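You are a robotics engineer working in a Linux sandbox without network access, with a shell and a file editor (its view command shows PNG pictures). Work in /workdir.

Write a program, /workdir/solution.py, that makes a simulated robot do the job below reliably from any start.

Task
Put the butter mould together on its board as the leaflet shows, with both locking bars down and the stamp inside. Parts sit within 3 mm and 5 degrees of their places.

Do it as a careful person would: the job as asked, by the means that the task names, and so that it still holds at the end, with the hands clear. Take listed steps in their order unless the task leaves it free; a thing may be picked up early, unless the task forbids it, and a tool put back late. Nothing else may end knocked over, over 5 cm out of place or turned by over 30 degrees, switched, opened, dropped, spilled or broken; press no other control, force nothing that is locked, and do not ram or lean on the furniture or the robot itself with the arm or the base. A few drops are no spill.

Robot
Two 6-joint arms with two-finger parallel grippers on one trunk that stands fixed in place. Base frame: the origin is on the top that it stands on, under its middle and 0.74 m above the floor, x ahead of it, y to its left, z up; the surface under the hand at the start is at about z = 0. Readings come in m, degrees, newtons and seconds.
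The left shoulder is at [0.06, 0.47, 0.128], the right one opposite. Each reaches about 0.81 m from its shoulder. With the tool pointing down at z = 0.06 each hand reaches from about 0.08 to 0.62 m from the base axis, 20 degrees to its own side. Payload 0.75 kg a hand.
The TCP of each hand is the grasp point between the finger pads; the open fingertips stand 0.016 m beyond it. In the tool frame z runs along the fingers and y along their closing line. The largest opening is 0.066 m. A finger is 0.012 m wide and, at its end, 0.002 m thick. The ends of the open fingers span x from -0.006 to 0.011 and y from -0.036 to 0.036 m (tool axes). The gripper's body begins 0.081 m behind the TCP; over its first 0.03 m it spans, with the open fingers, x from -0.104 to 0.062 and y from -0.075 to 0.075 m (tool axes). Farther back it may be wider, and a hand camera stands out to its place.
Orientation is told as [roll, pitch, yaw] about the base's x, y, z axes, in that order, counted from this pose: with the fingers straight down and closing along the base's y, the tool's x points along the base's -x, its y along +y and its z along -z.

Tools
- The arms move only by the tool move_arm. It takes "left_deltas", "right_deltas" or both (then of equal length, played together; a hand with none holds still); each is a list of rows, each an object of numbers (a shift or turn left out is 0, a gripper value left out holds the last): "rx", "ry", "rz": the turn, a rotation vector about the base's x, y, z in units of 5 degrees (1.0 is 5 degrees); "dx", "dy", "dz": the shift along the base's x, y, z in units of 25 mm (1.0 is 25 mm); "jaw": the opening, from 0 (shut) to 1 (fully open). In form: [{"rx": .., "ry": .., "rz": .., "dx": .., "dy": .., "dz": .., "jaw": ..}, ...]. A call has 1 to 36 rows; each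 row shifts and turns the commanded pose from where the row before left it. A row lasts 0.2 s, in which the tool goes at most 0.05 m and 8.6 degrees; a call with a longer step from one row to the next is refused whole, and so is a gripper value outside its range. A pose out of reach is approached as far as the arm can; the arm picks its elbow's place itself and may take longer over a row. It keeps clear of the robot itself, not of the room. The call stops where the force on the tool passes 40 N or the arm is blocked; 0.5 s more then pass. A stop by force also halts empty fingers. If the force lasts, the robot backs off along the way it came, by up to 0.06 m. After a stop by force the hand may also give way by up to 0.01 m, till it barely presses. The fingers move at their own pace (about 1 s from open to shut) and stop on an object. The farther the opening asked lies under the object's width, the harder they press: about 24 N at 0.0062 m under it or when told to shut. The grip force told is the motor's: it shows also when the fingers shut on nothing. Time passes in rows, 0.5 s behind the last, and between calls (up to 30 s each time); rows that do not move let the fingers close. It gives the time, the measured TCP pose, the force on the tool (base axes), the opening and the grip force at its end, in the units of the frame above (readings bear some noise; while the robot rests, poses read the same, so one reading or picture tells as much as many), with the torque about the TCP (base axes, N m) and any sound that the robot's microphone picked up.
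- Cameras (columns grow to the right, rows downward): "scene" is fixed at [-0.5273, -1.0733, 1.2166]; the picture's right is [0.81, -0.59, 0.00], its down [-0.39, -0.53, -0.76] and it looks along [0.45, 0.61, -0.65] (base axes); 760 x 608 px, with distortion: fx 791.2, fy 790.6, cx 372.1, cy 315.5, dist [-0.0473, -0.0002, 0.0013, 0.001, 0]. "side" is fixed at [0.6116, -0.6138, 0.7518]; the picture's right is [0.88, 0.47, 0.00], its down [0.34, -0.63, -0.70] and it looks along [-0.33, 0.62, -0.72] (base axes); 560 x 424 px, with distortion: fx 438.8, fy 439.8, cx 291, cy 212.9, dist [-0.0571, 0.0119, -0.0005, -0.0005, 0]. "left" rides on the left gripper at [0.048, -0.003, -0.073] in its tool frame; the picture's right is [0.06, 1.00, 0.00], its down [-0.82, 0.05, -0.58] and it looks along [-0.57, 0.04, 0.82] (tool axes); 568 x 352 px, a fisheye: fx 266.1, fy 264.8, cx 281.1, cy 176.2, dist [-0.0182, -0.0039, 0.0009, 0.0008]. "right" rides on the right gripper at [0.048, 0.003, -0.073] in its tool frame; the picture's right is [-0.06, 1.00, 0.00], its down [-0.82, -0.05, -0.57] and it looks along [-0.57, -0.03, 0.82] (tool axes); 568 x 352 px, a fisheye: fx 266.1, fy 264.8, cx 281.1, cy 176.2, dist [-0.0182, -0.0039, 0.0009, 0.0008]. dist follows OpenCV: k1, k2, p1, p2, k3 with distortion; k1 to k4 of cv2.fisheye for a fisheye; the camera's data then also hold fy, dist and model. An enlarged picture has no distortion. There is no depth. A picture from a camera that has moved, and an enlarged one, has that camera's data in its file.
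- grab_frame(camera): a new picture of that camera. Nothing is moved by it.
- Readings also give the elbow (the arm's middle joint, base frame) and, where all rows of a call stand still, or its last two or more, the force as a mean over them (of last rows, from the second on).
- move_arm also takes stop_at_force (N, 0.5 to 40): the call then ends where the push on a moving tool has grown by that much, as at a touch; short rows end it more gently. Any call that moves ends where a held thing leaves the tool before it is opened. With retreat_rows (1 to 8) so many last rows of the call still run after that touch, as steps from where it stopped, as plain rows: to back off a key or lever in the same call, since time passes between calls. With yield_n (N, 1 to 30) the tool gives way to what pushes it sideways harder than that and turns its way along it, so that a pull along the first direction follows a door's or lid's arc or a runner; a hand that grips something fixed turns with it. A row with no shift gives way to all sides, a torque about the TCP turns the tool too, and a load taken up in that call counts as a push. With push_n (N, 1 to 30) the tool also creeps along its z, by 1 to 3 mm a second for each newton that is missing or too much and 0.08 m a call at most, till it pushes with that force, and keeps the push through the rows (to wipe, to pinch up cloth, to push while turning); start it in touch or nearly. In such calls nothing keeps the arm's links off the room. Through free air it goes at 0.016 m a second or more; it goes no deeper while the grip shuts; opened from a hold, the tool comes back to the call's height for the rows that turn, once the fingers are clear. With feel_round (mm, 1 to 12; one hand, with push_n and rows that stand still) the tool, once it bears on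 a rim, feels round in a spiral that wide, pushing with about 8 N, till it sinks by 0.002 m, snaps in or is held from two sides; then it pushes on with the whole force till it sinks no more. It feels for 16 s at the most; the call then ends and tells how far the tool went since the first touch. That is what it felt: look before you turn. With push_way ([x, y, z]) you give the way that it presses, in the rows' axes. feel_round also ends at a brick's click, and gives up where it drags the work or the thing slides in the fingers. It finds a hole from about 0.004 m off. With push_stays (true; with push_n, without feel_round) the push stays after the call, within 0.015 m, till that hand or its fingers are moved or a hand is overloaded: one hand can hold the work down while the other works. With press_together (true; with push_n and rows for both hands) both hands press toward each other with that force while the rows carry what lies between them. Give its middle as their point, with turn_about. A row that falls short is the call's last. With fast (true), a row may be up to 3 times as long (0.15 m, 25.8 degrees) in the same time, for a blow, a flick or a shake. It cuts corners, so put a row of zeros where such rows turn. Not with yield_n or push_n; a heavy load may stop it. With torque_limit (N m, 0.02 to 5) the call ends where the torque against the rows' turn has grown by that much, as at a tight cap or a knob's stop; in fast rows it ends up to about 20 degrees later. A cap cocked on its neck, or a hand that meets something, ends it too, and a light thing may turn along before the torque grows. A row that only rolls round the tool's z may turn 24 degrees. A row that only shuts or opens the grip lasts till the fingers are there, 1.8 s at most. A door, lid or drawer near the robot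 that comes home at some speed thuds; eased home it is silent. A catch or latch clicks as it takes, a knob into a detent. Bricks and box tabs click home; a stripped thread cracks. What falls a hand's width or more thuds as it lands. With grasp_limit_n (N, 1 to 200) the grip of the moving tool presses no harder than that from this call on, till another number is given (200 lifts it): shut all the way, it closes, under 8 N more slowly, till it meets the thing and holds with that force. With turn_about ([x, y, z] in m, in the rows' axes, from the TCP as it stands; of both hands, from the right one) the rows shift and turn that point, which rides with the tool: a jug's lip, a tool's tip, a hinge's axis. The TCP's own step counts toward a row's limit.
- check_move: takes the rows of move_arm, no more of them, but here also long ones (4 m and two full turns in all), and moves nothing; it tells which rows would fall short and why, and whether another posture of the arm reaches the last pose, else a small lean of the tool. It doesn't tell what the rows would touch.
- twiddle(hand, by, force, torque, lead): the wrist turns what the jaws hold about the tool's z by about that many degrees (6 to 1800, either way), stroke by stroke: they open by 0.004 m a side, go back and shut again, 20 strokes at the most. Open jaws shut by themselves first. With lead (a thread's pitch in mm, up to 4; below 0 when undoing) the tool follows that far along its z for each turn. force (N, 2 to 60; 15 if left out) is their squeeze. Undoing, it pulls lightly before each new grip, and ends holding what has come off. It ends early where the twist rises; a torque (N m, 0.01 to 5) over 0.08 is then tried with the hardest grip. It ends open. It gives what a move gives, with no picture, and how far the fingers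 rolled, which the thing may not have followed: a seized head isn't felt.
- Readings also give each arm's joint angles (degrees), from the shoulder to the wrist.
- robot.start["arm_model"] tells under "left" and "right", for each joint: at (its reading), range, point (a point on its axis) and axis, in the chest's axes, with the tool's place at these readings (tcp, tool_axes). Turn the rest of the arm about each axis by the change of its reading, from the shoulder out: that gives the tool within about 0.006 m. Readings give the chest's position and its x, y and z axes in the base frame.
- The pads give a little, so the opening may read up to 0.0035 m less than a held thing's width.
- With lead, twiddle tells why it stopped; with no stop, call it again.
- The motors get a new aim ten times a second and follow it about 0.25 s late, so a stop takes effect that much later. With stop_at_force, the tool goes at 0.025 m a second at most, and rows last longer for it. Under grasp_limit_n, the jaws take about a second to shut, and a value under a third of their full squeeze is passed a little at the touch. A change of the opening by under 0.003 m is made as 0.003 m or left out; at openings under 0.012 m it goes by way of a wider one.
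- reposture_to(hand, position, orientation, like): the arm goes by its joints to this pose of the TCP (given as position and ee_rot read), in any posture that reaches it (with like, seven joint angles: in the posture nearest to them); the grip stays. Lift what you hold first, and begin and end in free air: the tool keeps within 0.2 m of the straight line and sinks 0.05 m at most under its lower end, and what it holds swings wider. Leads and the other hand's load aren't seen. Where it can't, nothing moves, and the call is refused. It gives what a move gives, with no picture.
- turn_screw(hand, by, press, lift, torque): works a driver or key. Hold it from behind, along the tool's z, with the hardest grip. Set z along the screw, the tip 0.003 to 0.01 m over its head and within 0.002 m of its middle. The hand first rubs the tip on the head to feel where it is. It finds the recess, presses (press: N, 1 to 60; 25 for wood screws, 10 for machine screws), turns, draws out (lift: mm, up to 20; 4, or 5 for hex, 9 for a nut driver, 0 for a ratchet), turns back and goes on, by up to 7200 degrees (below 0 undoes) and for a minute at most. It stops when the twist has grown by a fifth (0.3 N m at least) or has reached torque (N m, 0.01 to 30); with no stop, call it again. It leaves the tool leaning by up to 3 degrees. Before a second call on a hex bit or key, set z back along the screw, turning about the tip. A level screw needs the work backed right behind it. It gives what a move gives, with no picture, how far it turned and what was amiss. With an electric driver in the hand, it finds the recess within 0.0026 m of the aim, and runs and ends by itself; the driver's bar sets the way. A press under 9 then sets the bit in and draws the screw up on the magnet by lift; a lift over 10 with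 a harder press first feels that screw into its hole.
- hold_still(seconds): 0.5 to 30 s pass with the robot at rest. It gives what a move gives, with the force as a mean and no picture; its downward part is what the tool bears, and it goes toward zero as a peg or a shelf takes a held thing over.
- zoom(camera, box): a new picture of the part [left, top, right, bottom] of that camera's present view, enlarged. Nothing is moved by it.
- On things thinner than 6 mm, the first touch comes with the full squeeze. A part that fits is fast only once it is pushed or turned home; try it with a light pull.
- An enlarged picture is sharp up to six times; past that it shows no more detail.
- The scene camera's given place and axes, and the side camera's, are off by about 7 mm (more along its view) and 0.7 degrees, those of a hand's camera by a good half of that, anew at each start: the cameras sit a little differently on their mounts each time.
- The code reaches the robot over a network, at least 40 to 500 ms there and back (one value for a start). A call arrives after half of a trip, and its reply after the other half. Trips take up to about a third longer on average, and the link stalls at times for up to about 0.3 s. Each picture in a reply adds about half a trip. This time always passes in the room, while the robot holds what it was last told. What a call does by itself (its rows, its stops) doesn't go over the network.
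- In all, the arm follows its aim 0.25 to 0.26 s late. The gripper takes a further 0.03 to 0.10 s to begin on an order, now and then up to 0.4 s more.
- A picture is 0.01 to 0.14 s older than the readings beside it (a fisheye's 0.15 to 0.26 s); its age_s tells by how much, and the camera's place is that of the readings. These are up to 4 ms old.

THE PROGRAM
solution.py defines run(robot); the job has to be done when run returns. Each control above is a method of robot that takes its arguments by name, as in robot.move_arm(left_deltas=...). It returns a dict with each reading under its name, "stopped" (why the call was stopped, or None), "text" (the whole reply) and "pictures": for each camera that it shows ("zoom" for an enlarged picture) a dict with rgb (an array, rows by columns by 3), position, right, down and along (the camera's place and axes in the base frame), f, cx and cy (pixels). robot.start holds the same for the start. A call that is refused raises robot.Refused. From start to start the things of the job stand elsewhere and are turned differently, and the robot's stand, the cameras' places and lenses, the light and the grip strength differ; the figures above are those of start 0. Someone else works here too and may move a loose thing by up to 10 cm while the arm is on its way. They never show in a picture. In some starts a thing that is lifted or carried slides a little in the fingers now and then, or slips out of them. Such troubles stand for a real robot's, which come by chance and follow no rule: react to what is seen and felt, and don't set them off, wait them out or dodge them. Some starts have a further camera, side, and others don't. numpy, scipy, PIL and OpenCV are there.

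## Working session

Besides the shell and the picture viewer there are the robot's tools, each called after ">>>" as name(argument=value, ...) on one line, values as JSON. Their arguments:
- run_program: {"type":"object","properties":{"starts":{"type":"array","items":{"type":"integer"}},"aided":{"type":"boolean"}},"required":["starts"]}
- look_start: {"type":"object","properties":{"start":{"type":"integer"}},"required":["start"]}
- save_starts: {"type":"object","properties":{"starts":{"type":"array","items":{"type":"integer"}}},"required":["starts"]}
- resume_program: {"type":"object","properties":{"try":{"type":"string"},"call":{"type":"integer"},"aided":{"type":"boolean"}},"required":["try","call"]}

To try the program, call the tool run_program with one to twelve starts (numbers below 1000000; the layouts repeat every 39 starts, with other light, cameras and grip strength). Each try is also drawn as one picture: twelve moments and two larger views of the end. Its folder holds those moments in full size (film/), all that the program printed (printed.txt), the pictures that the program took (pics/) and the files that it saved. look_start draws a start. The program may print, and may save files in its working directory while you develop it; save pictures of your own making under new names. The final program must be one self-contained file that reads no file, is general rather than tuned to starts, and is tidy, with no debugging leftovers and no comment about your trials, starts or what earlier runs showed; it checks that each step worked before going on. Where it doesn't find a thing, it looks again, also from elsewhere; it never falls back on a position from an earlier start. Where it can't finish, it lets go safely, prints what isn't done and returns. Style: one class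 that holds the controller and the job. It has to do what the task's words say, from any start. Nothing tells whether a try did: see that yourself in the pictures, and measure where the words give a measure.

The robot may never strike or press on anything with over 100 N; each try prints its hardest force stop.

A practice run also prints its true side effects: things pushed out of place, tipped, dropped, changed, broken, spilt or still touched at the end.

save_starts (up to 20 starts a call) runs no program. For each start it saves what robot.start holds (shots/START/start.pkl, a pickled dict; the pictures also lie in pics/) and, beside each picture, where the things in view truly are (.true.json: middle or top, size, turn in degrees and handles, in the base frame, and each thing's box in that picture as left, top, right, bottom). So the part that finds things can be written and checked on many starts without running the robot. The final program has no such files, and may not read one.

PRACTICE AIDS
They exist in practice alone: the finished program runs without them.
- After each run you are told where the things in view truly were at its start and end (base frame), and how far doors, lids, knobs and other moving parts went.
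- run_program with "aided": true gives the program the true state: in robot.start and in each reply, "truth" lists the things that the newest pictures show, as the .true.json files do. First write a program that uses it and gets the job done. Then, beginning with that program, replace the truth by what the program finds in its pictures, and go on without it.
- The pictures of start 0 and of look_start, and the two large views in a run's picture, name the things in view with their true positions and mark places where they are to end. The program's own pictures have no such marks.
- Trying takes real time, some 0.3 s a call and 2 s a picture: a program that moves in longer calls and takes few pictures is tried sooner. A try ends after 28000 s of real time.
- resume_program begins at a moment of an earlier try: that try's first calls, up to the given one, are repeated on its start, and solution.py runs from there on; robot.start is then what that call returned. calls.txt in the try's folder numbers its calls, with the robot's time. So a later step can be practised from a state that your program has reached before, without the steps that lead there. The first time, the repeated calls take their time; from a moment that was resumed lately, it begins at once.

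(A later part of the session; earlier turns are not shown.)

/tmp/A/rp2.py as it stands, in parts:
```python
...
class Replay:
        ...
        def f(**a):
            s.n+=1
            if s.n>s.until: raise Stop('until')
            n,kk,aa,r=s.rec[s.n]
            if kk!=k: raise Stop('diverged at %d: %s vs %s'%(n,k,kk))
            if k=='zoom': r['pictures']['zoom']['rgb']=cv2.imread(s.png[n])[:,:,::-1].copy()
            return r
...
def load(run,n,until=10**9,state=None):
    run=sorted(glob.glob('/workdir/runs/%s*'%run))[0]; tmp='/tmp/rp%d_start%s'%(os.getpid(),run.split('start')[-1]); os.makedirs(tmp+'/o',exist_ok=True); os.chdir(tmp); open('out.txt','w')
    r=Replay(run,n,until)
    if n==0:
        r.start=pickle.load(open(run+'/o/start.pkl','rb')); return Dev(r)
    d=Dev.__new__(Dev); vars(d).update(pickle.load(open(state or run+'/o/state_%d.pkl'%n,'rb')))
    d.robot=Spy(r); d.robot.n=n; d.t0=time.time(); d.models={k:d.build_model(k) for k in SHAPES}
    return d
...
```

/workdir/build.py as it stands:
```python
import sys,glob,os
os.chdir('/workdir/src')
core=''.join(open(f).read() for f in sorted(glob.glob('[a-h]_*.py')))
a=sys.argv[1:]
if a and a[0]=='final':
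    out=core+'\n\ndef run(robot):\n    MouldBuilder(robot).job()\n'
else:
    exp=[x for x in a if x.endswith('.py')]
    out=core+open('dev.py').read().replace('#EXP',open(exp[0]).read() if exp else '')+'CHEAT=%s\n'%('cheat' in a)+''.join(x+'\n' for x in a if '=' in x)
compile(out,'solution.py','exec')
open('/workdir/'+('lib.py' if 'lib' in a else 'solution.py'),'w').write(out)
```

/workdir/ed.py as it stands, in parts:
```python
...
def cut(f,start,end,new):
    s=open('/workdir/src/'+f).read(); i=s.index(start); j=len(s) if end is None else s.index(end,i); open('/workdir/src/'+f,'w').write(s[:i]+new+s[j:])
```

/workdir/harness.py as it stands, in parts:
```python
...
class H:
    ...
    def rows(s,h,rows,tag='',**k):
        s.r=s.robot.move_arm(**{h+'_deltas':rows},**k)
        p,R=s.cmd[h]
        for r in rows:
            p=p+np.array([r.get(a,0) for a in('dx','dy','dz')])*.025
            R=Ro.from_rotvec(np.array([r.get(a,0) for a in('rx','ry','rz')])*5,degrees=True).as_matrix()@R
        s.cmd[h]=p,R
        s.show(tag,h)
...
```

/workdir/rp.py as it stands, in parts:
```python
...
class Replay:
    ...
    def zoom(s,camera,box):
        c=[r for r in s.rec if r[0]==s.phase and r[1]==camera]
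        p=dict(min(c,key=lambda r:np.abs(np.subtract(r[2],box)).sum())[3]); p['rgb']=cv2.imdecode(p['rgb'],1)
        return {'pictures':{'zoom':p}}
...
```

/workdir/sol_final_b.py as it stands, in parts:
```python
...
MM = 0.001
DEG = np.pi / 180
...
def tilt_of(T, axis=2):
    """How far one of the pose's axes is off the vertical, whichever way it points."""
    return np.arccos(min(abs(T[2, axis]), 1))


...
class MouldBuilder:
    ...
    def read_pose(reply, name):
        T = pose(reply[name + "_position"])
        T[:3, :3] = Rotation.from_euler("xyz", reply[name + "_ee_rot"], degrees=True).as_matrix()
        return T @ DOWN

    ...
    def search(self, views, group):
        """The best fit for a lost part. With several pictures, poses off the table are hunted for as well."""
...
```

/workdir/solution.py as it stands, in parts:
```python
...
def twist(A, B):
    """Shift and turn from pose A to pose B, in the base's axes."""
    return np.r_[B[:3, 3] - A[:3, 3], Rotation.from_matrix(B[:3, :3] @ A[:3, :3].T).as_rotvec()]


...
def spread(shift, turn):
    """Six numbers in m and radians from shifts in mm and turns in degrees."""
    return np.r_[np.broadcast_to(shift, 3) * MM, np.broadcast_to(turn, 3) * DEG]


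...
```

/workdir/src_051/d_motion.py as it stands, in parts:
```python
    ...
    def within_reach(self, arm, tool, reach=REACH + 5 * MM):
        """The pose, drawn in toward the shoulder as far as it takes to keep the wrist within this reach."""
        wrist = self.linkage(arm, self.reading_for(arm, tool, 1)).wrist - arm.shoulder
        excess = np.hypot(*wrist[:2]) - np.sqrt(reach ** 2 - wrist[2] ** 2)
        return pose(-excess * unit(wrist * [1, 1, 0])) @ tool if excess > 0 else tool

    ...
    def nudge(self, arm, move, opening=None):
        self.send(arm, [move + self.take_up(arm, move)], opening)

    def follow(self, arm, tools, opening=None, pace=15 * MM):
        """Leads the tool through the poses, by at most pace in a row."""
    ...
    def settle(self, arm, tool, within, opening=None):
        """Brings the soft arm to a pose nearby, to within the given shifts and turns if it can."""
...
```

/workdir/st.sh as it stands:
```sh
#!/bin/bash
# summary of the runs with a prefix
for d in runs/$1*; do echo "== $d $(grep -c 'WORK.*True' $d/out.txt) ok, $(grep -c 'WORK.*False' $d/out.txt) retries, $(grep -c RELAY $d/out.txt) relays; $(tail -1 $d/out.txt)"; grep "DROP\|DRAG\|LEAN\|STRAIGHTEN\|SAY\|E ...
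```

```bash
cd /workdir; cat > zp.py <<'E'
import sys,glob,os,json,cv2,numpy as np
run='/workdir/runs/'+sys.argv[1]
zs=[int(l.split()[0]) for l in open(run+'/calls.txt') if l.split()[-1]=='zoom']
fs=sorted(glob.glob(run+'/pics/*zoom.png'),key=lambda p:int(os.path.basename(p).split('_')[0]))
m=dict(zip(zs[::-1],fs[::-1])); ims=[]
for n in map(int,sys.argv[2:]):
    j=json.load(open(m[n][:-3]+'json')); print(n,j['position'],j['right'],j['down'],j['along'])
    im=cv2.resize(cv2.imread(m[n]),(520,480),interpolation=cv2.INTER_AREA); cv2.putText(im,str(n),(5,25),0,.8,(0,255,255),2); ims.append(im)
while len(ims)%3: ims.append(ims[0]*0)
cv2.imwrite('/workdir/m.png',np.vstack([np.hstack(ims[k:k+3]) for k in range(0,len(ims),3)]))
E
python3 zp.py 052_start508 359 360 369 386 387 415
```

```text
359 [-0.0085, -0.2871, 0.0708] [-0.4016, 0.9139, 0.0593] [0.3442, 0.0908, 0.9345] [0.8486, 0.3957, -0.351]
360 [-0.0085, -0.2871, 0.0708] [-0.4016, 0.9139, 0.0591] [0.3441, 0.0909, 0.9345] [0.8487, 0.3956, -0.351]
369 [-0.3021, -0.4226, 0.7704] [0.6011, -0.7992, 0.0] [-0.5545, -0.4171, -0.7201] [0.5755, 0.4329, -0.6939]
386 [0.1731, -0.2028, 0.0714] [0.4022, -0.9127, 0.0719] [-0.3642, -0.0874, 0.9272] [-0.84, -0.3991, -0.3677]
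387 [0.1731, -0.2028, 0.0713] [0.4022, -0.9127, 0.072] [-0.3641, -0.0873, 0.9272] [-0.8401, -0.3991, -0.3675]
415 [0.0624, -0.2631, 0.122] [0.4111, -0.9096, -0.0599] [-0.911, -0.4123, 0.0101] [-0.0339, 0.0504, -0.9981]
```

View /workdir/m.png

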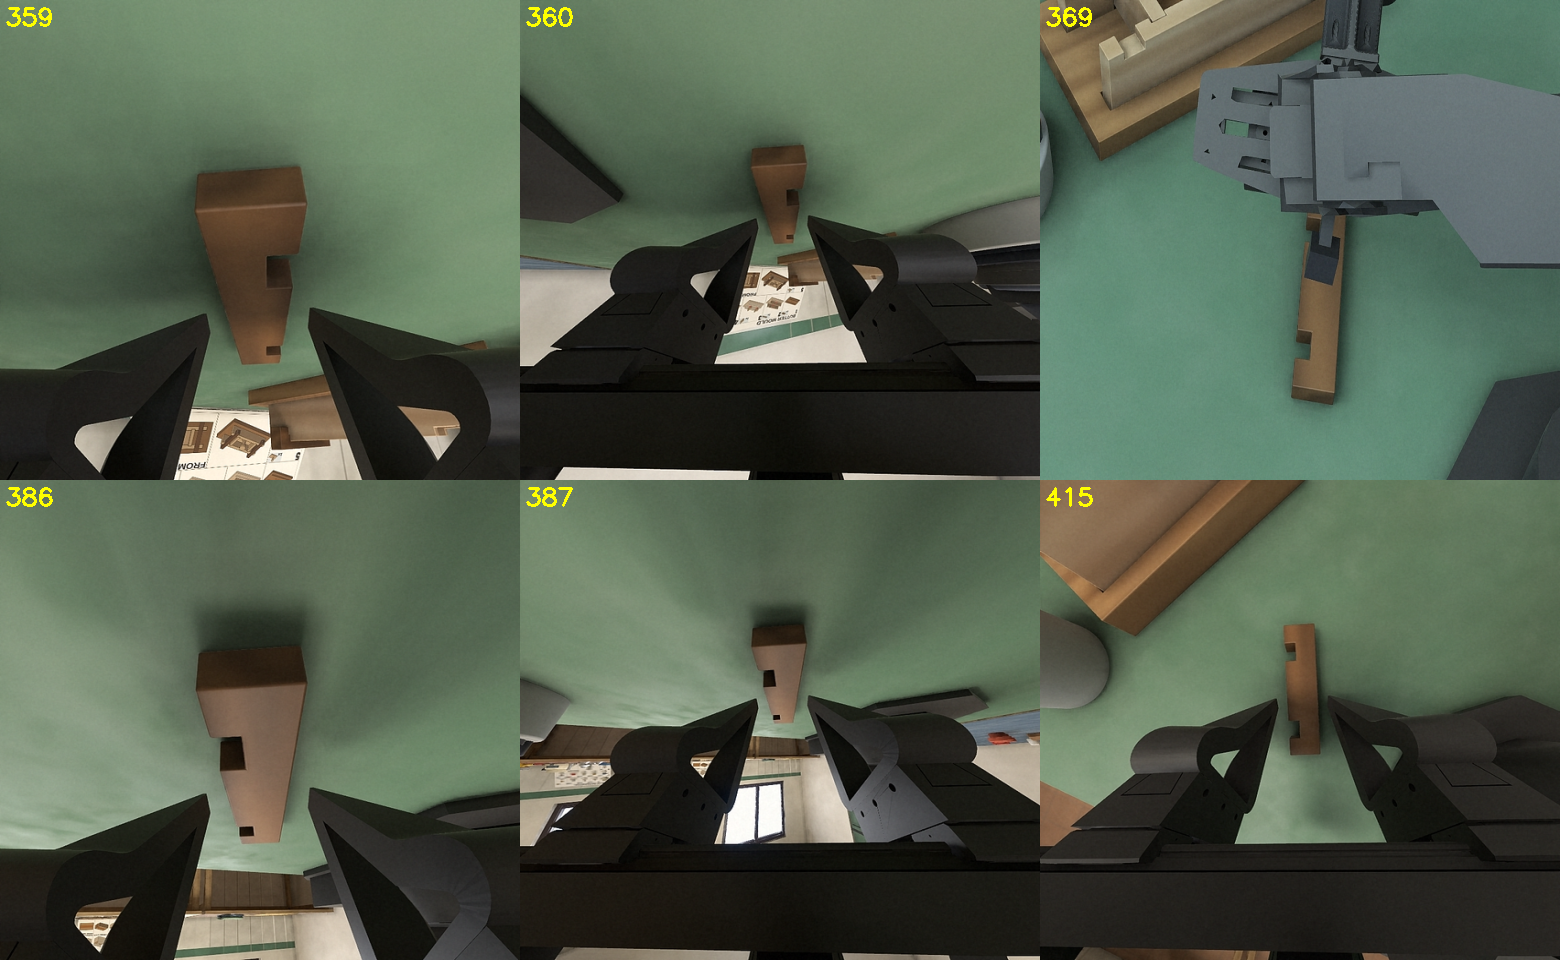

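```bash
cd /workdir; python3 build.py lib; cat > t17.py <<'E'
from rp2 import *
import re
for run in sorted(glob.glob('/workdir/runs/0[345]*')):
    if not os.path.exists(run+'/o/rec.pkl') or int(os.path.basename(run)[:3])<33: continue
    L=[l for l in open(run+'/out.txt') if ' PLAN ' in l and 'DRAG' not in l and re.search(r'up \[ *-?0\.0?\d? +-?1\. ',l)]
    if not L: continue
    r=Replay(run,0,0)
    for l in L:
        n=int(l.split()[0]); arm=l.split()[4]; seq=[]
        for k in range(n+1,n+25):
            if k not in r.rec: break
            _,name,a,rep=r.rec[k]
            if name=='zoom': seq=[]; continue
            if name!='move_arm' or arm+'_deltas' not in a: continue
            T=MouldBuilder.read_pose(rep,arm); f=np.array(rep[arm+'_wrist_force'])
            seq.append('%.0f/%.0f'%(T[2,3]/MM,f[2]))
            if a[arm+'_deltas'][0].get('jaw')==0:
                print(os.path.basename(run)[-12:],n,l.split()[3],'lean %.0f'%(tilt_of(T)/DEG),'camlow' if T[2,0]<0 else 'camup ','r %.2f'%np.hypot(T[0,3]-.06,abs(T[1,3]-(.47 if arm=='left' else -.47))),' '.join(seq)); break
E
python3 t17.py
```

```text
033_start201 286 end lean 44 camlow r 0.63 31/2 31/2
033_start201 512 bar lean 36 camup  r 0.33 21/-1 21/-0
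033_start202 91 side lean 22 camlow r 0.41 12/2 12/2
033_start205 153 side lean 35 camlow r 0.29 20/-0 22/-1 22/-1 22/0
033_start205 184 side lean 35 camlow r 0.25 21/2 21/6
033_start205 211 side lean 34 camlow r 0.26 22/0 22/8
033_start205 575 bar lean 35 camlow r 0.48 20/1 20/0 21/0
033_start206 118 side lean 35 camlow r 0.19 20/6 20/13 20/14 20/23 20/25 20/24
033_start206 150 side lean 35 camlow r 0.29 21/1 21/3
033_start207 97 side lean 36 camlow r 0.32 23/1 23/7 23/1
033_start207 227 side lean 34 camlow r 0.27 16/1 14/1 14/9
033_start207 396 end lean 39 camlow r 0.34 15/2 14/4
033_start208 185 end lean 43 camlow r 0.38 22/2 22/3
033_start208 213 end lean 43 camlow r 0.30 21/7 21/5
033_start208 481 bar lean 34 camup  r 0.22 21/0 19/0 20/-1 20/0
033_start208 514 bar lean 35 camup  r 0.24 21/1 20/6
033_start208 541 bar lean 35 camup  r 0.27 22/0 19/1 19/5
033_start211 65 side lean 25 camlow r 0.58 16/1 15/2
033_start211 239 side lean 34 camlow r 0.35 20/0 19/-0
033_start211 270 side lean 18 camlow r 0.36 18/1 19/0 19/1
033_start211 299 side lean 17 camlow r 0.36 18/2 17/1 17/2 18/0 19/0 20/-0
033_start211 500 end lean 40 camlow r 0.43 16/4 16/8 16/8 16/8 16/6 16/6
033_start211 604 end lean 41 camlow r 0.35 19/1 19/-0
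033_start211 673 end lean 40 camlow r 0.30 23/1 22/5
033_start211 801 end lean 41 camlow r 0.40 18/4 18/0
033_start211 864 end lean 40 camlow r 0.27 18/8 18/12 18/18 18/20 18/24 18/21
033_start211 898 end lean 40 camlow r 0.28 18/6 17/6
033_start211 1016 end lean 41 camlow r 0.34 20/0 20/-1 21/1
033_start211 1045 end lean 41 camlow r 0.31 19/3 19/5
033_start212 162 end lean 40 camlow r 0.32 20/8 21/9 20/11 21/11 20/8 21/5
033_start212 230 end lean 40 camlow r 0.24 20/1 19/8 19/8
033_start212 256 end lean 26 camup  r 0.25 18/9 20/-0 20/-1
033_start212 285 end lean 40 camlow r 0.25 21/10 21/15 21/19 20/22 20/14 21/6
033_start212 430 end lean 40 camlow r 0.40 20/6 20/10 20/11 20/14 20/17 20/14
033_start213 157 end lean 33 camlow r 0.26 15/8 15/7
033_start213 238 end lean 40 camlow r 0.33 18/8 17/6
033_start213 360 end lean 33 camup  r 0.37 18/-1 18/-1 18/1 13/1 13/1
033_start214 377 side lean 35 camlow r 0.34 22/6 22/6
033_start214 502 side lean 33 camlow r 0.41 17/2 17/4
033_start214 532 side lean 35 camlow r 0.24 22/1 22/4
033_start215 272 end lean 41 camlow r 0.37 20/3 20/8 20/13 20/20 20/30 20/29
033_start216 188 end lean 40 camlow r 0.22 16/14 17/10
033_start216 393 end lean 40 camlow r 0.21 16/0 16/5
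033_start216 420 end lean 34 camlow r 0.27 18/1 20/-2 17/0 17/4 16/1 17/2
033_start216 453 end lean 38 camlow r 0.64 10/2 10/2 10/1
034_start318 405 bar lean 32 camlow r 0.60 16/2 16/1
034_start323 231 end lean 19 camup  r 0.47 21/2 20/1 21/1 21/0
034_start323 470 bar lean 34 camlow r 0.37 18/6 19/4
036_start327 313 bar lean 34 camlow r 0.62 16/2 16/3 16/4 16/5 16/2 16/3
036_start327 406 bar lean 36 camlow r 0.34 27/2 24/4 24/2
036_start327 437 bar lean 33 camlow r 0.22 20/1 17/8 17/12 17/15
036_start327 519 bar lean 32 camlow r 0.27 16/6 16/1 16/10 16/15 16/17 16/23
036_start327 624 bar lean 18 camup  r 0.22 17/1 16/3
036_start334 332 bar lean 32 camup  r 0.27 13/1 11/-0 11/1
037_start202 554 bar lean 33 camlow r 0.23 18/14 18/8
037_start202 624 bar lean 32 camup  r 0.23 14/0 14/-0 14/-0
038_start345 293 bar lean 26 camup  r 0.47 20/-0 20/-1
039_start357 101 side lean 35 camlow r 0.65 27/0 22/2 20/3 20/1 20/2
039_start371 186 end lean 42 camlow r 0.41 22/5 21/10 21/6
039_start373 397 bar lean 32 camup  r 0.33 14/-0 13/1 12/5 11/6
049_start395 391 bar lean 22 camup  r 0.48 24/5 24/7
049_start401 184 end lean 43 camlow r 0.48 27/2 27/3 26/1 26/1 27/-0 27/0
049_start401 456 bar lean 35 camlow r 0.50 23/0 23/0
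```

```bash
cd /workdir; cat > t18.py <<'E'
from rp2 import *
for run,n,arm in (('033_start215',272,None),('036_start327',519,None),('033_start211',864,None),('033_start206',118,None)):
    r=Replay('/workdir/runs/'+run,0,0); seq=[]
    for k in range(n+1,n+25):
        _,name,a,rep=r.rec[k]
        if name=='zoom': seq=[]; continue
        if name!='move_arm': continue
        key=[x for x in a if x.endswith('deltas')][0]; arm=key[:-7]; rows=a[key]
        s=np.sum([[row[c] for c in('dx','dy','dz','rx','ry','rz')] for row in rows],0)*[25,25,25,5,5,5]
        T=MouldBuilder.read_pose(rep,arm)
        seq.append('  cmd %s  at %s tilt %.1f f %s'%(np.round(s,1),np.round(T[:3,3]/MM,1),tilt_of(T)/DEG,rep[arm+'_wrist_force']))
        if rows[0].get('jaw')==0: print(run,'\n'+'\n'.join(seq)); break
E
python3 t18.py
```

```text
033_start215 
  cmd [  4.6 -15.6 -19.1   0.    0.1   0.2]  at [ 171.5 -120.6   20.1] tilt 39.5 f [1.0, 5.1, 2.7]
  cmd [ 1.9 -2.  -8.9 -1.4  0.3  0.5]  at [ 171.5 -120.6   20.1] tilt 39.5 f [-1.1, 2.5, 8.2]
  cmd [ 1.5 -0.7 -3.  -0.5  0.   0. ]  at [ 171.5 -120.4   20. ] tilt 39.7 f [-2.9, 2.5, 13.4]
  cmd [ 0.9 -3.7 -4.5 -0.4  0.1  0. ]  at [ 171.4 -120.5   20. ] tilt 39.5 f [-3.6, 8.0, 20.0]
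  cmd [ 1.2 -2.7 -9.3 -1.5  0.2 -0. ]  at [ 171.4 -120.2   20. ] tilt 40.1 f [-4.9, 6.0, 29.6]
  cmd [0. 0. 0. 0. 0. 0.]  at [ 172.  -120.9   19.9] tilt 40.7 f [-5.2, 3.4, 29.2]
036_start327 
  cmd [ 10.7 -10.6 -21.1  -0.3  -0.2  -0.2]  at [ 257.9 -278.    16. ] tilt 31.7 f [-3.9, 2.0, 6.4]
  cmd [ 0.8 -0.7  3.2  0.9 -0.4  0. ]  at [ 258.6 -279.    16.5] tilt 32.0 f [-0.5, 3.3, 1.1]
  cmd [-1.7 -3.4 -5.9 -1.9  1.2  0.4]  at [ 258.4 -279.    16.1] tilt 32.0 f [-2.8, 4.2, 10.3]
  cmd [-0.8 -2.4 -1.6  0.2 -0.2 -1.2]  at [ 258.5 -279.    16.1] tilt 32.1 f [-2.5, 3.9, 14.7]
  cmd [-0.5 -1.7 -1.3  0.  -0.  -0.4]  at [ 258.5 -279.    16.1] tilt 32.1 f [-3.2, 5.8, 16.7]
  cmd [0. 0. 0. 0. 0. 0.]  at [ 256.5 -284.1   15.7] tilt 32.3 f [-7.3, 0.2, 22.9]
033_start211 
  cmd [-14.5  10.8 -19.    0.5  -0.3   0.7]  at [ 219.4 -247.9   17.6] tilt 39.8 f [2.9, -3.5, 7.8]
  cmd [-1.5  0.7 -1.2  0.   0.   0. ]  at [ 219.4 -248.    17.6] tilt 39.8 f [3.9, -5.7, 11.5]
  cmd [-1.5  0.7 -1.2  0.   0.   0. ]  at [ 219.6 -248.1   17.5] tilt 39.8 f [4.9, -8.0, 18.0]
  cmd [-1.7  0.8 -1.1  0.   0.   0. ]  at [ 219.6 -248.2   17.6] tilt 39.8 f [6.3, -10.2, 20.2]
  cmd [-1.7  0.9 -1.2  0.  -0.   0. ]  at [ 219.6 -248.3   17.6] tilt 39.7 f [6.4, -12.3, 24.5]
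  cmd [0. 0. 0. 0. 0. 0.]  at [ 214.2 -246.    17.5] tilt 40.4 f [0.3, -6.6, 20.6]
033_start206 
  cmd [  8.1 -11.7 -22.6  -0.9   0.5  -0.1]  at [ 148.1 -303.8   20.5] tilt 34.4 f [-1.7, 1.2, 5.8]
  cmd [ 1.2 -0.  -1.  -0.1  0.1  0.2]  at [ 148.3 -303.7   20.4] tilt 34.5 f [-4.8, 0.6, 12.9]
  cmd [ 1.   0.  -0.9 -0.   0.   0. ]  at [ 148.3 -303.7   20.4] tilt 34.5 f [-7.4, 0.9, 13.9]
  cmd [ 1.   0.  -0.9 -0.   0.   0. ]  at [ 148.3 -303.6   20.3] tilt 34.5 f [-11.1, -1.0, 22.6]
  cmd [ 1.  -0.  -0.8 -0.   0.   0. ]  at [ 148.3 -303.6   20.3] tilt 34.5 f [-10.8, -2.2, 24.7]
  cmd [0. 0. 0. 0. 0. 0.]  at [ 149.8 -302.9   19.8] tilt 34.7 f [-7.8, -1.1, 24.4]
```

```bash
cd /workdir; cat > t19.py <<'E'
from rp2 import *
D=[]
for run in sorted(glob.glob('/workdir/runs/0[34][89]*')):
    r=Replay(run,0,0); last={}
    for n,(_,k,a,rep) in r.rec.items():
        if k!='move_arm': continue
        arm=[x for x in a if x.endswith('deltas')][0][:-7]; z=rep[arm+'_position'][2]; f=rep[arm+'_wrist_force'][2]
        if arm in last and z>.105 and last[arm][0]>.105 and rep[arm+'_grip_width']>.034: D.append((f-last[arm][1],f,os.path.basename(run),n))
        last[arm]=z,f
d=np.array([x[0] for x in D]); print(len(d),np.percentile(d,[50,90,99,99.9,100]),(d>5).sum(),(d>6).sum(),(d>8).sum())
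f=np.array([x[1] for x in D]); print(np.percentile(f,[0,1,50,99,100]))
E
python3 t19.py; grep -n "def settle" -A11 src/d_motion.py
```

```text
332 [1.1 2.6 3.3 3.6 3.6] 0 0 0
[-2.4   -1.838  0.6    2.269  3.9  ]
124:    def settle(self, arm, tool, within, opening=None):
125-        """Brings the soft arm to a pose nearby, to within the given shifts and turns if it can."""
126-        if opening or (np.abs(twist(arm.tool, tool)) > within).any():
127-            self.follow(arm, [tool], opening)
128-        for _ in range(4):
129-            miss = twist(arm.tool, self.within_reach(arm, tool))
130-            if (np.abs(miss) < within).all() or np.abs(miss[:3]).max() > 20 * MM or np.abs(miss[3:]).max() > 5 * DEG:
131-                break
132-            self.nudge(arm, miss * np.where(np.abs(miss) < within / 2, 0, 0.8))
133-        return bool((np.abs(twist(arm.tool, tool)) < 3 * within).all())
134-
135-    # ---- Keeping clear ----
```

View /workdir/runs/052_start518/film.png

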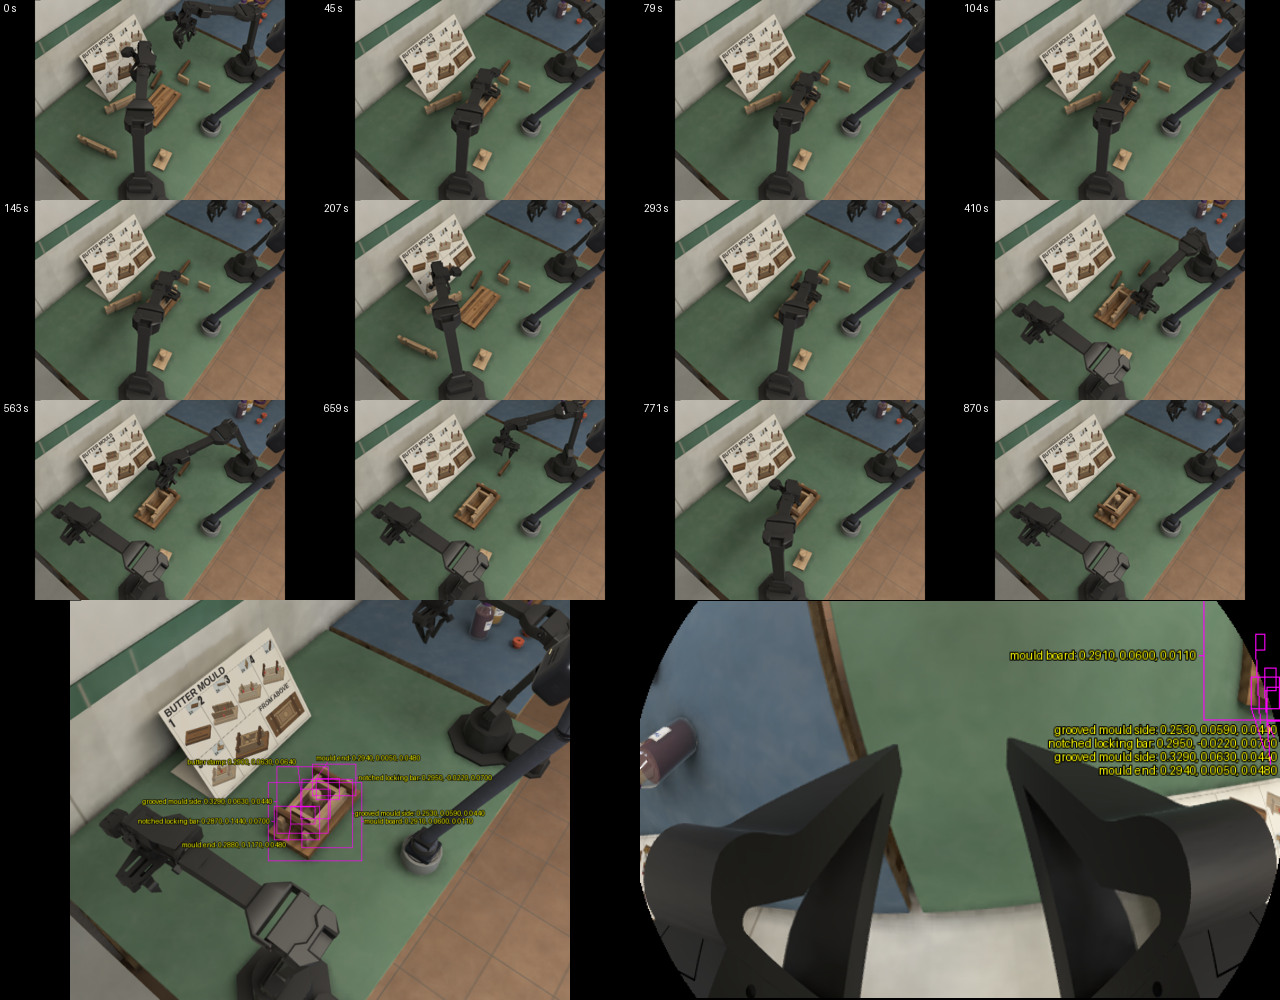

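```bash
cd /workdir; python3 - <<'E'
from ed import *
cut('d_motion.py','    def settle(','    # ---- Keeping clear','''    def settle(self, arm, tool, within, opening=None):
        """Brings the soft arm to a pose nearby, to within the given shifts and turns unless it touches down first."""
        baseline = arm.force[2]
        if opening or (np.abs(twist(arm.tool, tool)) > within).any():
            self.follow(arm, [tool], opening)
        for _ in range(4):
            miss = twist(arm.tool, self.within_reach(arm, tool))
            if (np.abs(miss) < within).all() or (np.abs(miss) > spread(20, 5)).any() or arm.force[2] > baseline + 5:
                break
            self.nudge(arm, miss * np.where(np.abs(miss) < within / 2, 0, 0.8))
        return bool((np.abs(twist(arm.tool, tool)) < 3 * within).all())

''')
E
awk 'length>120' src/[a-h]_*.py; python3 build.py "SETBACKS=14"; tail -2 solution.py
```

```text
CHEAT=False
SETBACKS=14
```

>>> run_program(starts=[508,518])

```text
start 508: the program ran to its end; ended at 550 s after 404 calls; force stops 0; side effects: none; picture: runs/053_start508/film.png
truly, at the start (base frame, m): mould board middle [0.205, -0.047, 0.011], turned -23.0 degrees; grooved mould side middle [0.099, 0.241, 0.03], turned -49.0 degrees; mould end middle [0.191, -0.214, 0.026], turned -109.0 degrees; notched locking bar middle [0.355, -0.271, 0.014], turned -68.0 degrees; grooved mould side middle [0.396, 0.342, 0.03], turned 37.0 degrees; mould end middle [0.058, -0.24, 0.026], turned -133.0 degrees; notched locking bar middle [0.257, -0.372, 0.014], turned 74.0 degrees; butter stamp middle [0.392, 0.196, 0.042], turned 78.0 degrees; mould leaflet middle [0.57, -0.099, 0.133], turned -95.0 degrees
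truly, at the end (base frame, m): mould board middle [0.205, -0.047, 0.011], turned -23.0 degrees; grooved mould side middle [0.19, -0.082, 0.044], turned -23.0 degrees; mould end middle [0.153, -0.024, 0.048], turned -23.0 degrees; notched locking bar middle [0.281, -0.08, 0.07], turned -23.0 degrees; grooved mould side middle [0.219, -0.012, 0.044], turned 157.0 degrees; mould end middle [0.256, -0.068, 0.048], turned 157.0 degrees; notched locking bar middle [0.128, -0.015, 0.07], turned 157.0 degrees; butter stamp middle [0.204, -0.045, 0.064], turned -23.0 degrees
Looking again: the bar slipped out of the fingers.
The mould is put together.

start 518: the program ran to its end; ended at 1070 s after 919 calls; force stops 0; side effects: none; picture: runs/053_start518/film.png
truly, at the start (base frame, m): mould board middle [0.293, 0.048, 0.011], turned -86.0 degrees; grooved mould side middle [0.37, 0.433, 0.03], turned 13.0 degrees; mould end middle [0.163, -0.197, 0.026], turned -84.0 degrees; notched locking bar middle [0.411, -0.082, 0.014], turned 14.0 degrees; grooved mould side middle [0.442, 0.164, 0.03], turned 67.0 degrees; mould end middle [0.286, -0.169, 0.026], turned -89.0 degrees; notched locking bar middle [0.337, -0.256, 0.014], turned 7.0 degrees; butter stamp middle [0.088, 0.285, 0.042], turned 102.0 degrees; mould leaflet middle [0.622, -0.013, 0.133], turned -89.0 degrees
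truly, at the end (base frame, m): mould board middle [0.295, 0.06, 0.011], turned -87.0 degrees; grooved mould side middle [0.257, 0.059, 0.044], turned -87.0 degrees; mould end middle [0.292, 0.117, 0.048], turned 92.0 degrees; notched locking bar middle [0.291, 0.144, 0.07], turned 92.0 degrees; grooved mould side middle [0.333, 0.062, 0.044], turned 93.0 degrees; mould end middle [0.297, 0.004, 0.048], turned -88.0 degrees; notched locking bar middle [0.299, -0.023, 0.07], turned -88.0 degrees; butter stamp middle [0.295, 0.059, 0.064], turned 92.0 degrees
Looking again: the side slipped out of the fingers.
Looking again: the side did not go into its place.
Looking again: the end slipped out of the fingers.
Looking again: the end slipped out of the fingers.
Looking again: the end slipped out of the fingers.
Looking again: the end slipped out of the fingers.
Looking again: the bar slipped out of the fingers.
Looking again: the stamp slipped out of the fingers.
The mould is put together.
```

```bash
cd /workdir; ./st.sh 053; sed -i "s|'/workdir/runs/0\[345\]\*'|'/workdir/runs/'+(sys.argv+['0[345]'])[1]+'*'|" t17.py; python3 t17.py 053; awk '$1<=75' runs/053_start518/out.txt | cut -c1-190
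```

```text
== runs/053_start508 7 ok, 0 retries, 0 relays;  404  694 END sim 550.200 robot wall 649.563
 230  387 SAY Looking again: the bar slipped out of the fingers.
== runs/053_start518 13 ok, 0 retries, 5 relays;  919 1454 END sim 1069.500 robot wall 1307.830
  25   50 SAY Looking again: the side slipped out of the fingers.
 202  307 SAY Looking again: the side did not go into its place.
 357  528 SAY Looking again: the end slipped out of the fingers.
 384  569 SAY Looking again: the end slipped out of the fingers.
 410  608 SAY Looking again: the end slipped out of the fingers.
 492  753 SAY Looking again: the end slipped out of the fingers.
 656 1025 SAY Looking again: the bar slipped out of the fingers.
 814 1270 SAY Looking again: the stamp slipped out of the fingers.
053_start518 479 end lean 41 camlow r 0.40 20/4 20/10 20/9
053_start518 506 end lean 41 camlow r 0.40 20/7 20/4
  12   34 SCAN sssllrrxxx lost [] en(166,-192,6) ba(414,-79,104) st(94,290,102) en(289,-165,1) ba(340,-252,97) bo(297,52,-87) si(447,167,67) si(375,437,13)
  13   37 PLAN side left lean 0>0 up [ 0. -0.  1.] [ 0.  0. 41.] from [0.375 0.437] to [0.259 0.049 0.014] 
  19   44   look l 2 d [  9.06  -1.12   1.86 |  0.01   0.66  -0.36]  bo1.00 si1.00
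  21   46   look l 1 d [  0.51   0.22   1.36 |  0.11  -0.20  -0.01]  si1.00
  25   50 FORGET side [0.373 0.436 0.039]
  25   50   STOPPED the side slipped out of the fingers stopped in row 6 (left hand): the held thing left the tool; the commanded pose is now the measured one
  25   50 SAY Looking again: the side slipped out of the fingers.
  39   68 SCAN llssssrrxxxx lost [] en(166,-192,6) ba(414,-78,104) st(94,290,102) en(289,-164,1) ba(340,-252,97) bo(297,52,-87) si(447,167,67) si(373,438,12)
  39   68 PLAN side left lean 0>0 up [0. 0. 1.] [ 0.  0. 41.] from [0.373 0.438] to [0.259 0.05  0.014] 
  43   72   look l 2 d [ -0.13   0.43   0.12 | -0.04   0.20  -0.06]  bo1.00 si1.00
  45   74   look l 1 d [  0.00  -0.05  -0.07 | -0.00  -0.05  -0.00]  si1.00
  50   79   look l 2 d [  0.00   0.00   0.00 |  0.00   0.00   0.00] grip [ -0.28   1.14  -0.08 | -0.14  -0.04   0.03] si*0.97
  54   86   look l 2 d [ -9.52   5.87  -2.04 |  0.67   0.24  -0.07] grip [  0.08   0.00   0.10 |  0.19  -0.02   0.02] ba1.00 en0.89 bo1.00 si0.98 si*0.94
  59   93   look l 4 d [ -0.57   0.15  -0.00 | -0.01  -0.21   0.05] grip [ -0.05  -0.05  -0.04 | -0.10   0.05   0.02] ba0.95 en0.92 bo1.00 si0.99 si*0.95
  59   93    step side z 37.7 [ -0.78   0.37   9.75 |  0.12  -0.19  -0.18] f -0.4 sink 5.7 
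  60   95    step side z 32.4 [  0.03   0.04   4.42 |  0.10  -0.20  -0.23] f -0.8 sink 2.0 
  61   96    step side z 30.4 [ -0.25  -0.09   2.43 |  0.09  -0.21  -0.25] f -0.9 sink 2.0 
  62   97    step side z 27.4 [ -0.45   0.08   3.95 |  0.09  -0.11  -0.27] f 0.0 sink 2.0 
  63   99    step side z 25.4 [ -0.43  -0.26   1.95 |  0.08  -0.11  -0.29] f -1.0 sink 1.9 
  64  100    step side z 24.1 [  2.83  -0.10   3.02 |  0.08  -0.12  -0.20] f -0.6 sink 2.0 
  65  101    step side z 22.2 [  1.83  -0.85   1.15 | -0.03  -0.01  -0.32] f -1.5 sink 1.2 
  66  103    step side z 20.4 [  0.54  -0.51   2.39 | -0.14  -0.40  -0.34] f -1.2 sink 2.0 
  67  105    step side z 19.1 [  0.73  -0.22   1.12 |  0.05  -0.52  -0.36] f 0.4 sink 1.1 
  69  107   look l 1 d [ -0.02  -0.16  -0.02 | -0.01   0.18   0.04] grip [ -1.28  -0.31   1.20 |  0.04   0.95   0.28] ba0.93 en1.00 bo0.95 si*0.87
  69  107    step side z 19.4 [ -0.80  -0.56   1.50 | -0.08   0.53  -0.04] f 2.3 sink 1.0 stuck
  70  109    step side z 17.5 [ -1.74  -0.68   3.54 | -0.21  -0.84   0.13] f -0.7 sink 2.0 
  71  110    step side z 15.3 [ -1.58  -0.46   1.28 | -0.18  -0.46   0.45] f 0.4 sink 2.0 
  72  112 WORK side True calls 13
  72  112    step side z 15.3 [  0.00   0.00   0.00 |  0.00   0.00   0.00] f 4.0 sink 2.5 
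  75  116   look l 2 d [  0.02   0.02   0.15 |  0.06   0.01  -0.02] grip [ -2.19  -0.16   0.96 |  0.13   1.16  -0.10] ba1.00 en0.98 bo0.97 si*0.79 si0.98
```

```bash
cd /workdir; awk '$1>=72 && $1<=128' runs/053_start518/out.txt | cut -c1-170; grep -E "WORK|RELEASE" runs/053_start518/out.txt | head -9 | cut -c1-140
```

```text
  72  112 WORK side True calls 13
  72  112    step side z 15.3 [  0.00   0.00   0.00 |  0.00   0.00   0.00] f 4.0 sink 2.5 
  75  116   look l 2 d [  0.02   0.02   0.15 |  0.06   0.01  -0.02] grip [ -2.19  -0.16   0.96 |  0.13   1.16  -0.10] ba1.00 en0.98 bo0.97 si*0.79 si0.98
  83  127   look l 4 d [ -0.10  -0.37  -0.22 | -0.03  -0.15  -0.01] grip [  3.15   0.58  -1.86 |  0.10  -1.49  -0.24] ba0.98 en0.93 bo0.99 si0.99 si*0.96
  83  127    step side z 39.0 [  6.79   1.57  10.74 |  0.30  -1.94   0.13] f -1.0 sink 6.0 
  84  129    step side z 36.8 [  2.49   1.54   8.75 |  0.35  -0.94   0.15] f 0.1 sink 4.8 
  85  130    step side z 32.1 [  1.13   1.31   4.12 |  0.29  -0.57   0.63] f -0.8 sink 2.0 
  86  132    step side z 29.5 [  0.20  -0.17   1.47 |  0.25  -0.14  -0.17] f -0.1 sink 1.5 
  87  133    step side z 28.9 [  0.72  -0.04   0.94 |  0.23  -0.34  -0.29] f 0.1 sink 1.0 
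  88  135    step side z 27.4 [  0.46  -0.34   3.96 |  0.23  -0.24  -0.40] f -0.7 sink 2.0 
  89  136    step side z 25.3 [ -0.29  -0.70   1.88 |  0.13  -0.03  -0.41] f -1.1 sink 1.9 
  90  137    step side z 23.1 [  2.50   0.32   2.02 |  0.35  -0.07  -0.03] f 0.2 sink 2.0 
  91  139    step side z 21.4 [  1.57  -0.77   0.34 |  0.21  -0.05  -0.46] f -1.5 sink 0.4 
  92  141    step side z 21.2 [  1.24  -0.94   0.23 |  0.11  -0.04  -0.46] f -1.2 sink 0.3 
  93  142    step side z 21.3 [  0.97  -0.91   0.25 |  0.12   0.06  -0.45] f -1.4 sink 0.3 
  94  144    step side z 18.6 [ -0.36  -0.80   4.60 |  0.22  -2.37  -0.09] f -0.8 sink 2.0 
  95  145    step side z 16.9 [ -2.31  -0.82   2.96 | -0.04  -0.36   0.13] f -1.5 sink 2.0 
  96  147    step side z 15.7 [ -2.10  -0.90   1.74 | -0.14  -0.26   0.13] f -1.1 sink 2.0 
  97  149    step side z 14.1 [ -1.55  -0.74   0.15 | -0.14  -0.16   0.13] f 0.4 sink 2.0 
  98  151 WORK side True calls 15
  98  151    step side z 14.0 [  0.00   0.00   0.00 |  0.00   0.00   0.00] f 4.4 sink 2.5 
 101  154   look l 2 d [  0.23   0.07   0.16 | -0.01   0.10   0.03] grip [ -2.91  -0.60   2.09 | -0.13   1.37   0.22] ba1.00 en0.97 bo0.97 si*0.83 si1.00
 108  164   look l 4 d [ -0.11  -0.38  -0.18 | -0.08  -0.03  -0.01] grip [  2.79   0.63  -1.65 |  0.19  -1.45  -0.31] ba0.98 en0.93 bo0.99 si1.00 si*0.96
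 108  164    step side z 38.8 [  7.30   1.36  10.59 |  0.33  -1.77  -0.81] f -1.8 sink 6.0 
 109  166    step side z 35.5 [  2.07   0.98   7.46 |  0.42  -0.81  -0.31] f -0.1 sink 3.5 
 110  168    step side z 33.2 [  1.59   1.15   5.18 |  0.37  -0.53   0.29] f 0.1 sink 2.0 
 111  169    step side z 29.4 [  0.01   0.55   1.42 |  0.18  -0.13   0.27] f -1.6 sink 1.4 
 112  171    step side z 27.6 [ -0.15  -0.12   4.13 |  0.08   0.08   0.17] f -0.1 sink 2.0 
 113  172    step side z 26.9 [  0.69   0.18   3.40 |  0.17  -0.13   0.15] f -1.0 sink 2.0 
 114  174    step side z 26.2 [  1.07   0.35   2.68 |  0.16  -0.12   0.05] f 0.3 sink 2.0 
 115  175    step side z 24.0 [  3.67   0.27   2.90 |  0.24  -0.23   0.02] f -0.2 sink 2.0 
 116  177    step side z 19.3 [  0.80  -0.70  -1.67 |  0.20  -0.02  -0.53] f -1.2 sink 0.0 
 117  179    step side z 18.8 [  0.82  -0.65  -2.18 |  0.19  -0.22  -0.45] f -1.5 sink 0.0 
 118  180    step side z 19.0 [  0.76  -0.55  -2.05 |  0.31  -0.25  -0.05] f -2.3 sink 0.0 
 119  182    step side z 19.1 [  0.81  -0.84   1.13 |  0.20  -0.74  -0.15] f -1.0 sink 1.2 
 120  183    step side z 19.3 [ -0.82  -0.80   1.38 |  0.12  -0.43  -0.14] f -2.9 sink 1.4 
 121  185    step side z 18.4 [ -0.83  -0.63   0.48 |  0.04  -0.02  -0.12] f -1.4 sink 0.5 
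 122  186    step side z 18.1 [ -0.84  -0.44   0.18 |  0.04  -0.02  -0.22] f -1.0 sink 0.2 
 123  188    step side z 18.0 [ -0.90  -0.12   0.09 |  0.04   0.08  -0.21] f -1.8 sink 0.1 
 124  190    step side z 18.1 [ -1.77  -0.11   4.16 |  0.06  -1.62  -0.20] f -0.1 sink 2.0 
 125  192    step side z 15.0 [ -0.86   0.46   1.06 |  0.23  -0.55  -0.04] f -0.8 sink 2.0 
 126  193    step side z 14.3 [ -0.32   0.35   0.37 |  0.24  -0.45  -0.14] f 1.1 sink 2.0 
 127  195 WORK side True calls 19
 127  195    step side z 14.3 [  0.00   0.00   0.00 |  0.00   0.00   0.00] f 3.6 sink 2.5 
  72  112 WORK side True calls 13
  98  151 WORK side True calls 15
 127  195 WORK side True calls 19
 152  230 WORK side True calls 15
 178  269 WORK side True calls 15
 255  387 WORK side True calls 17
 287  428 WORK side True calls 22
 290  431 RELEASE [  0.79  -0.47   1.30 | -0.13  -0.82   0.01] [-1.6  2.8  8.9] board [298.4  62.4]
 337  501 WORK side True calls 18
```

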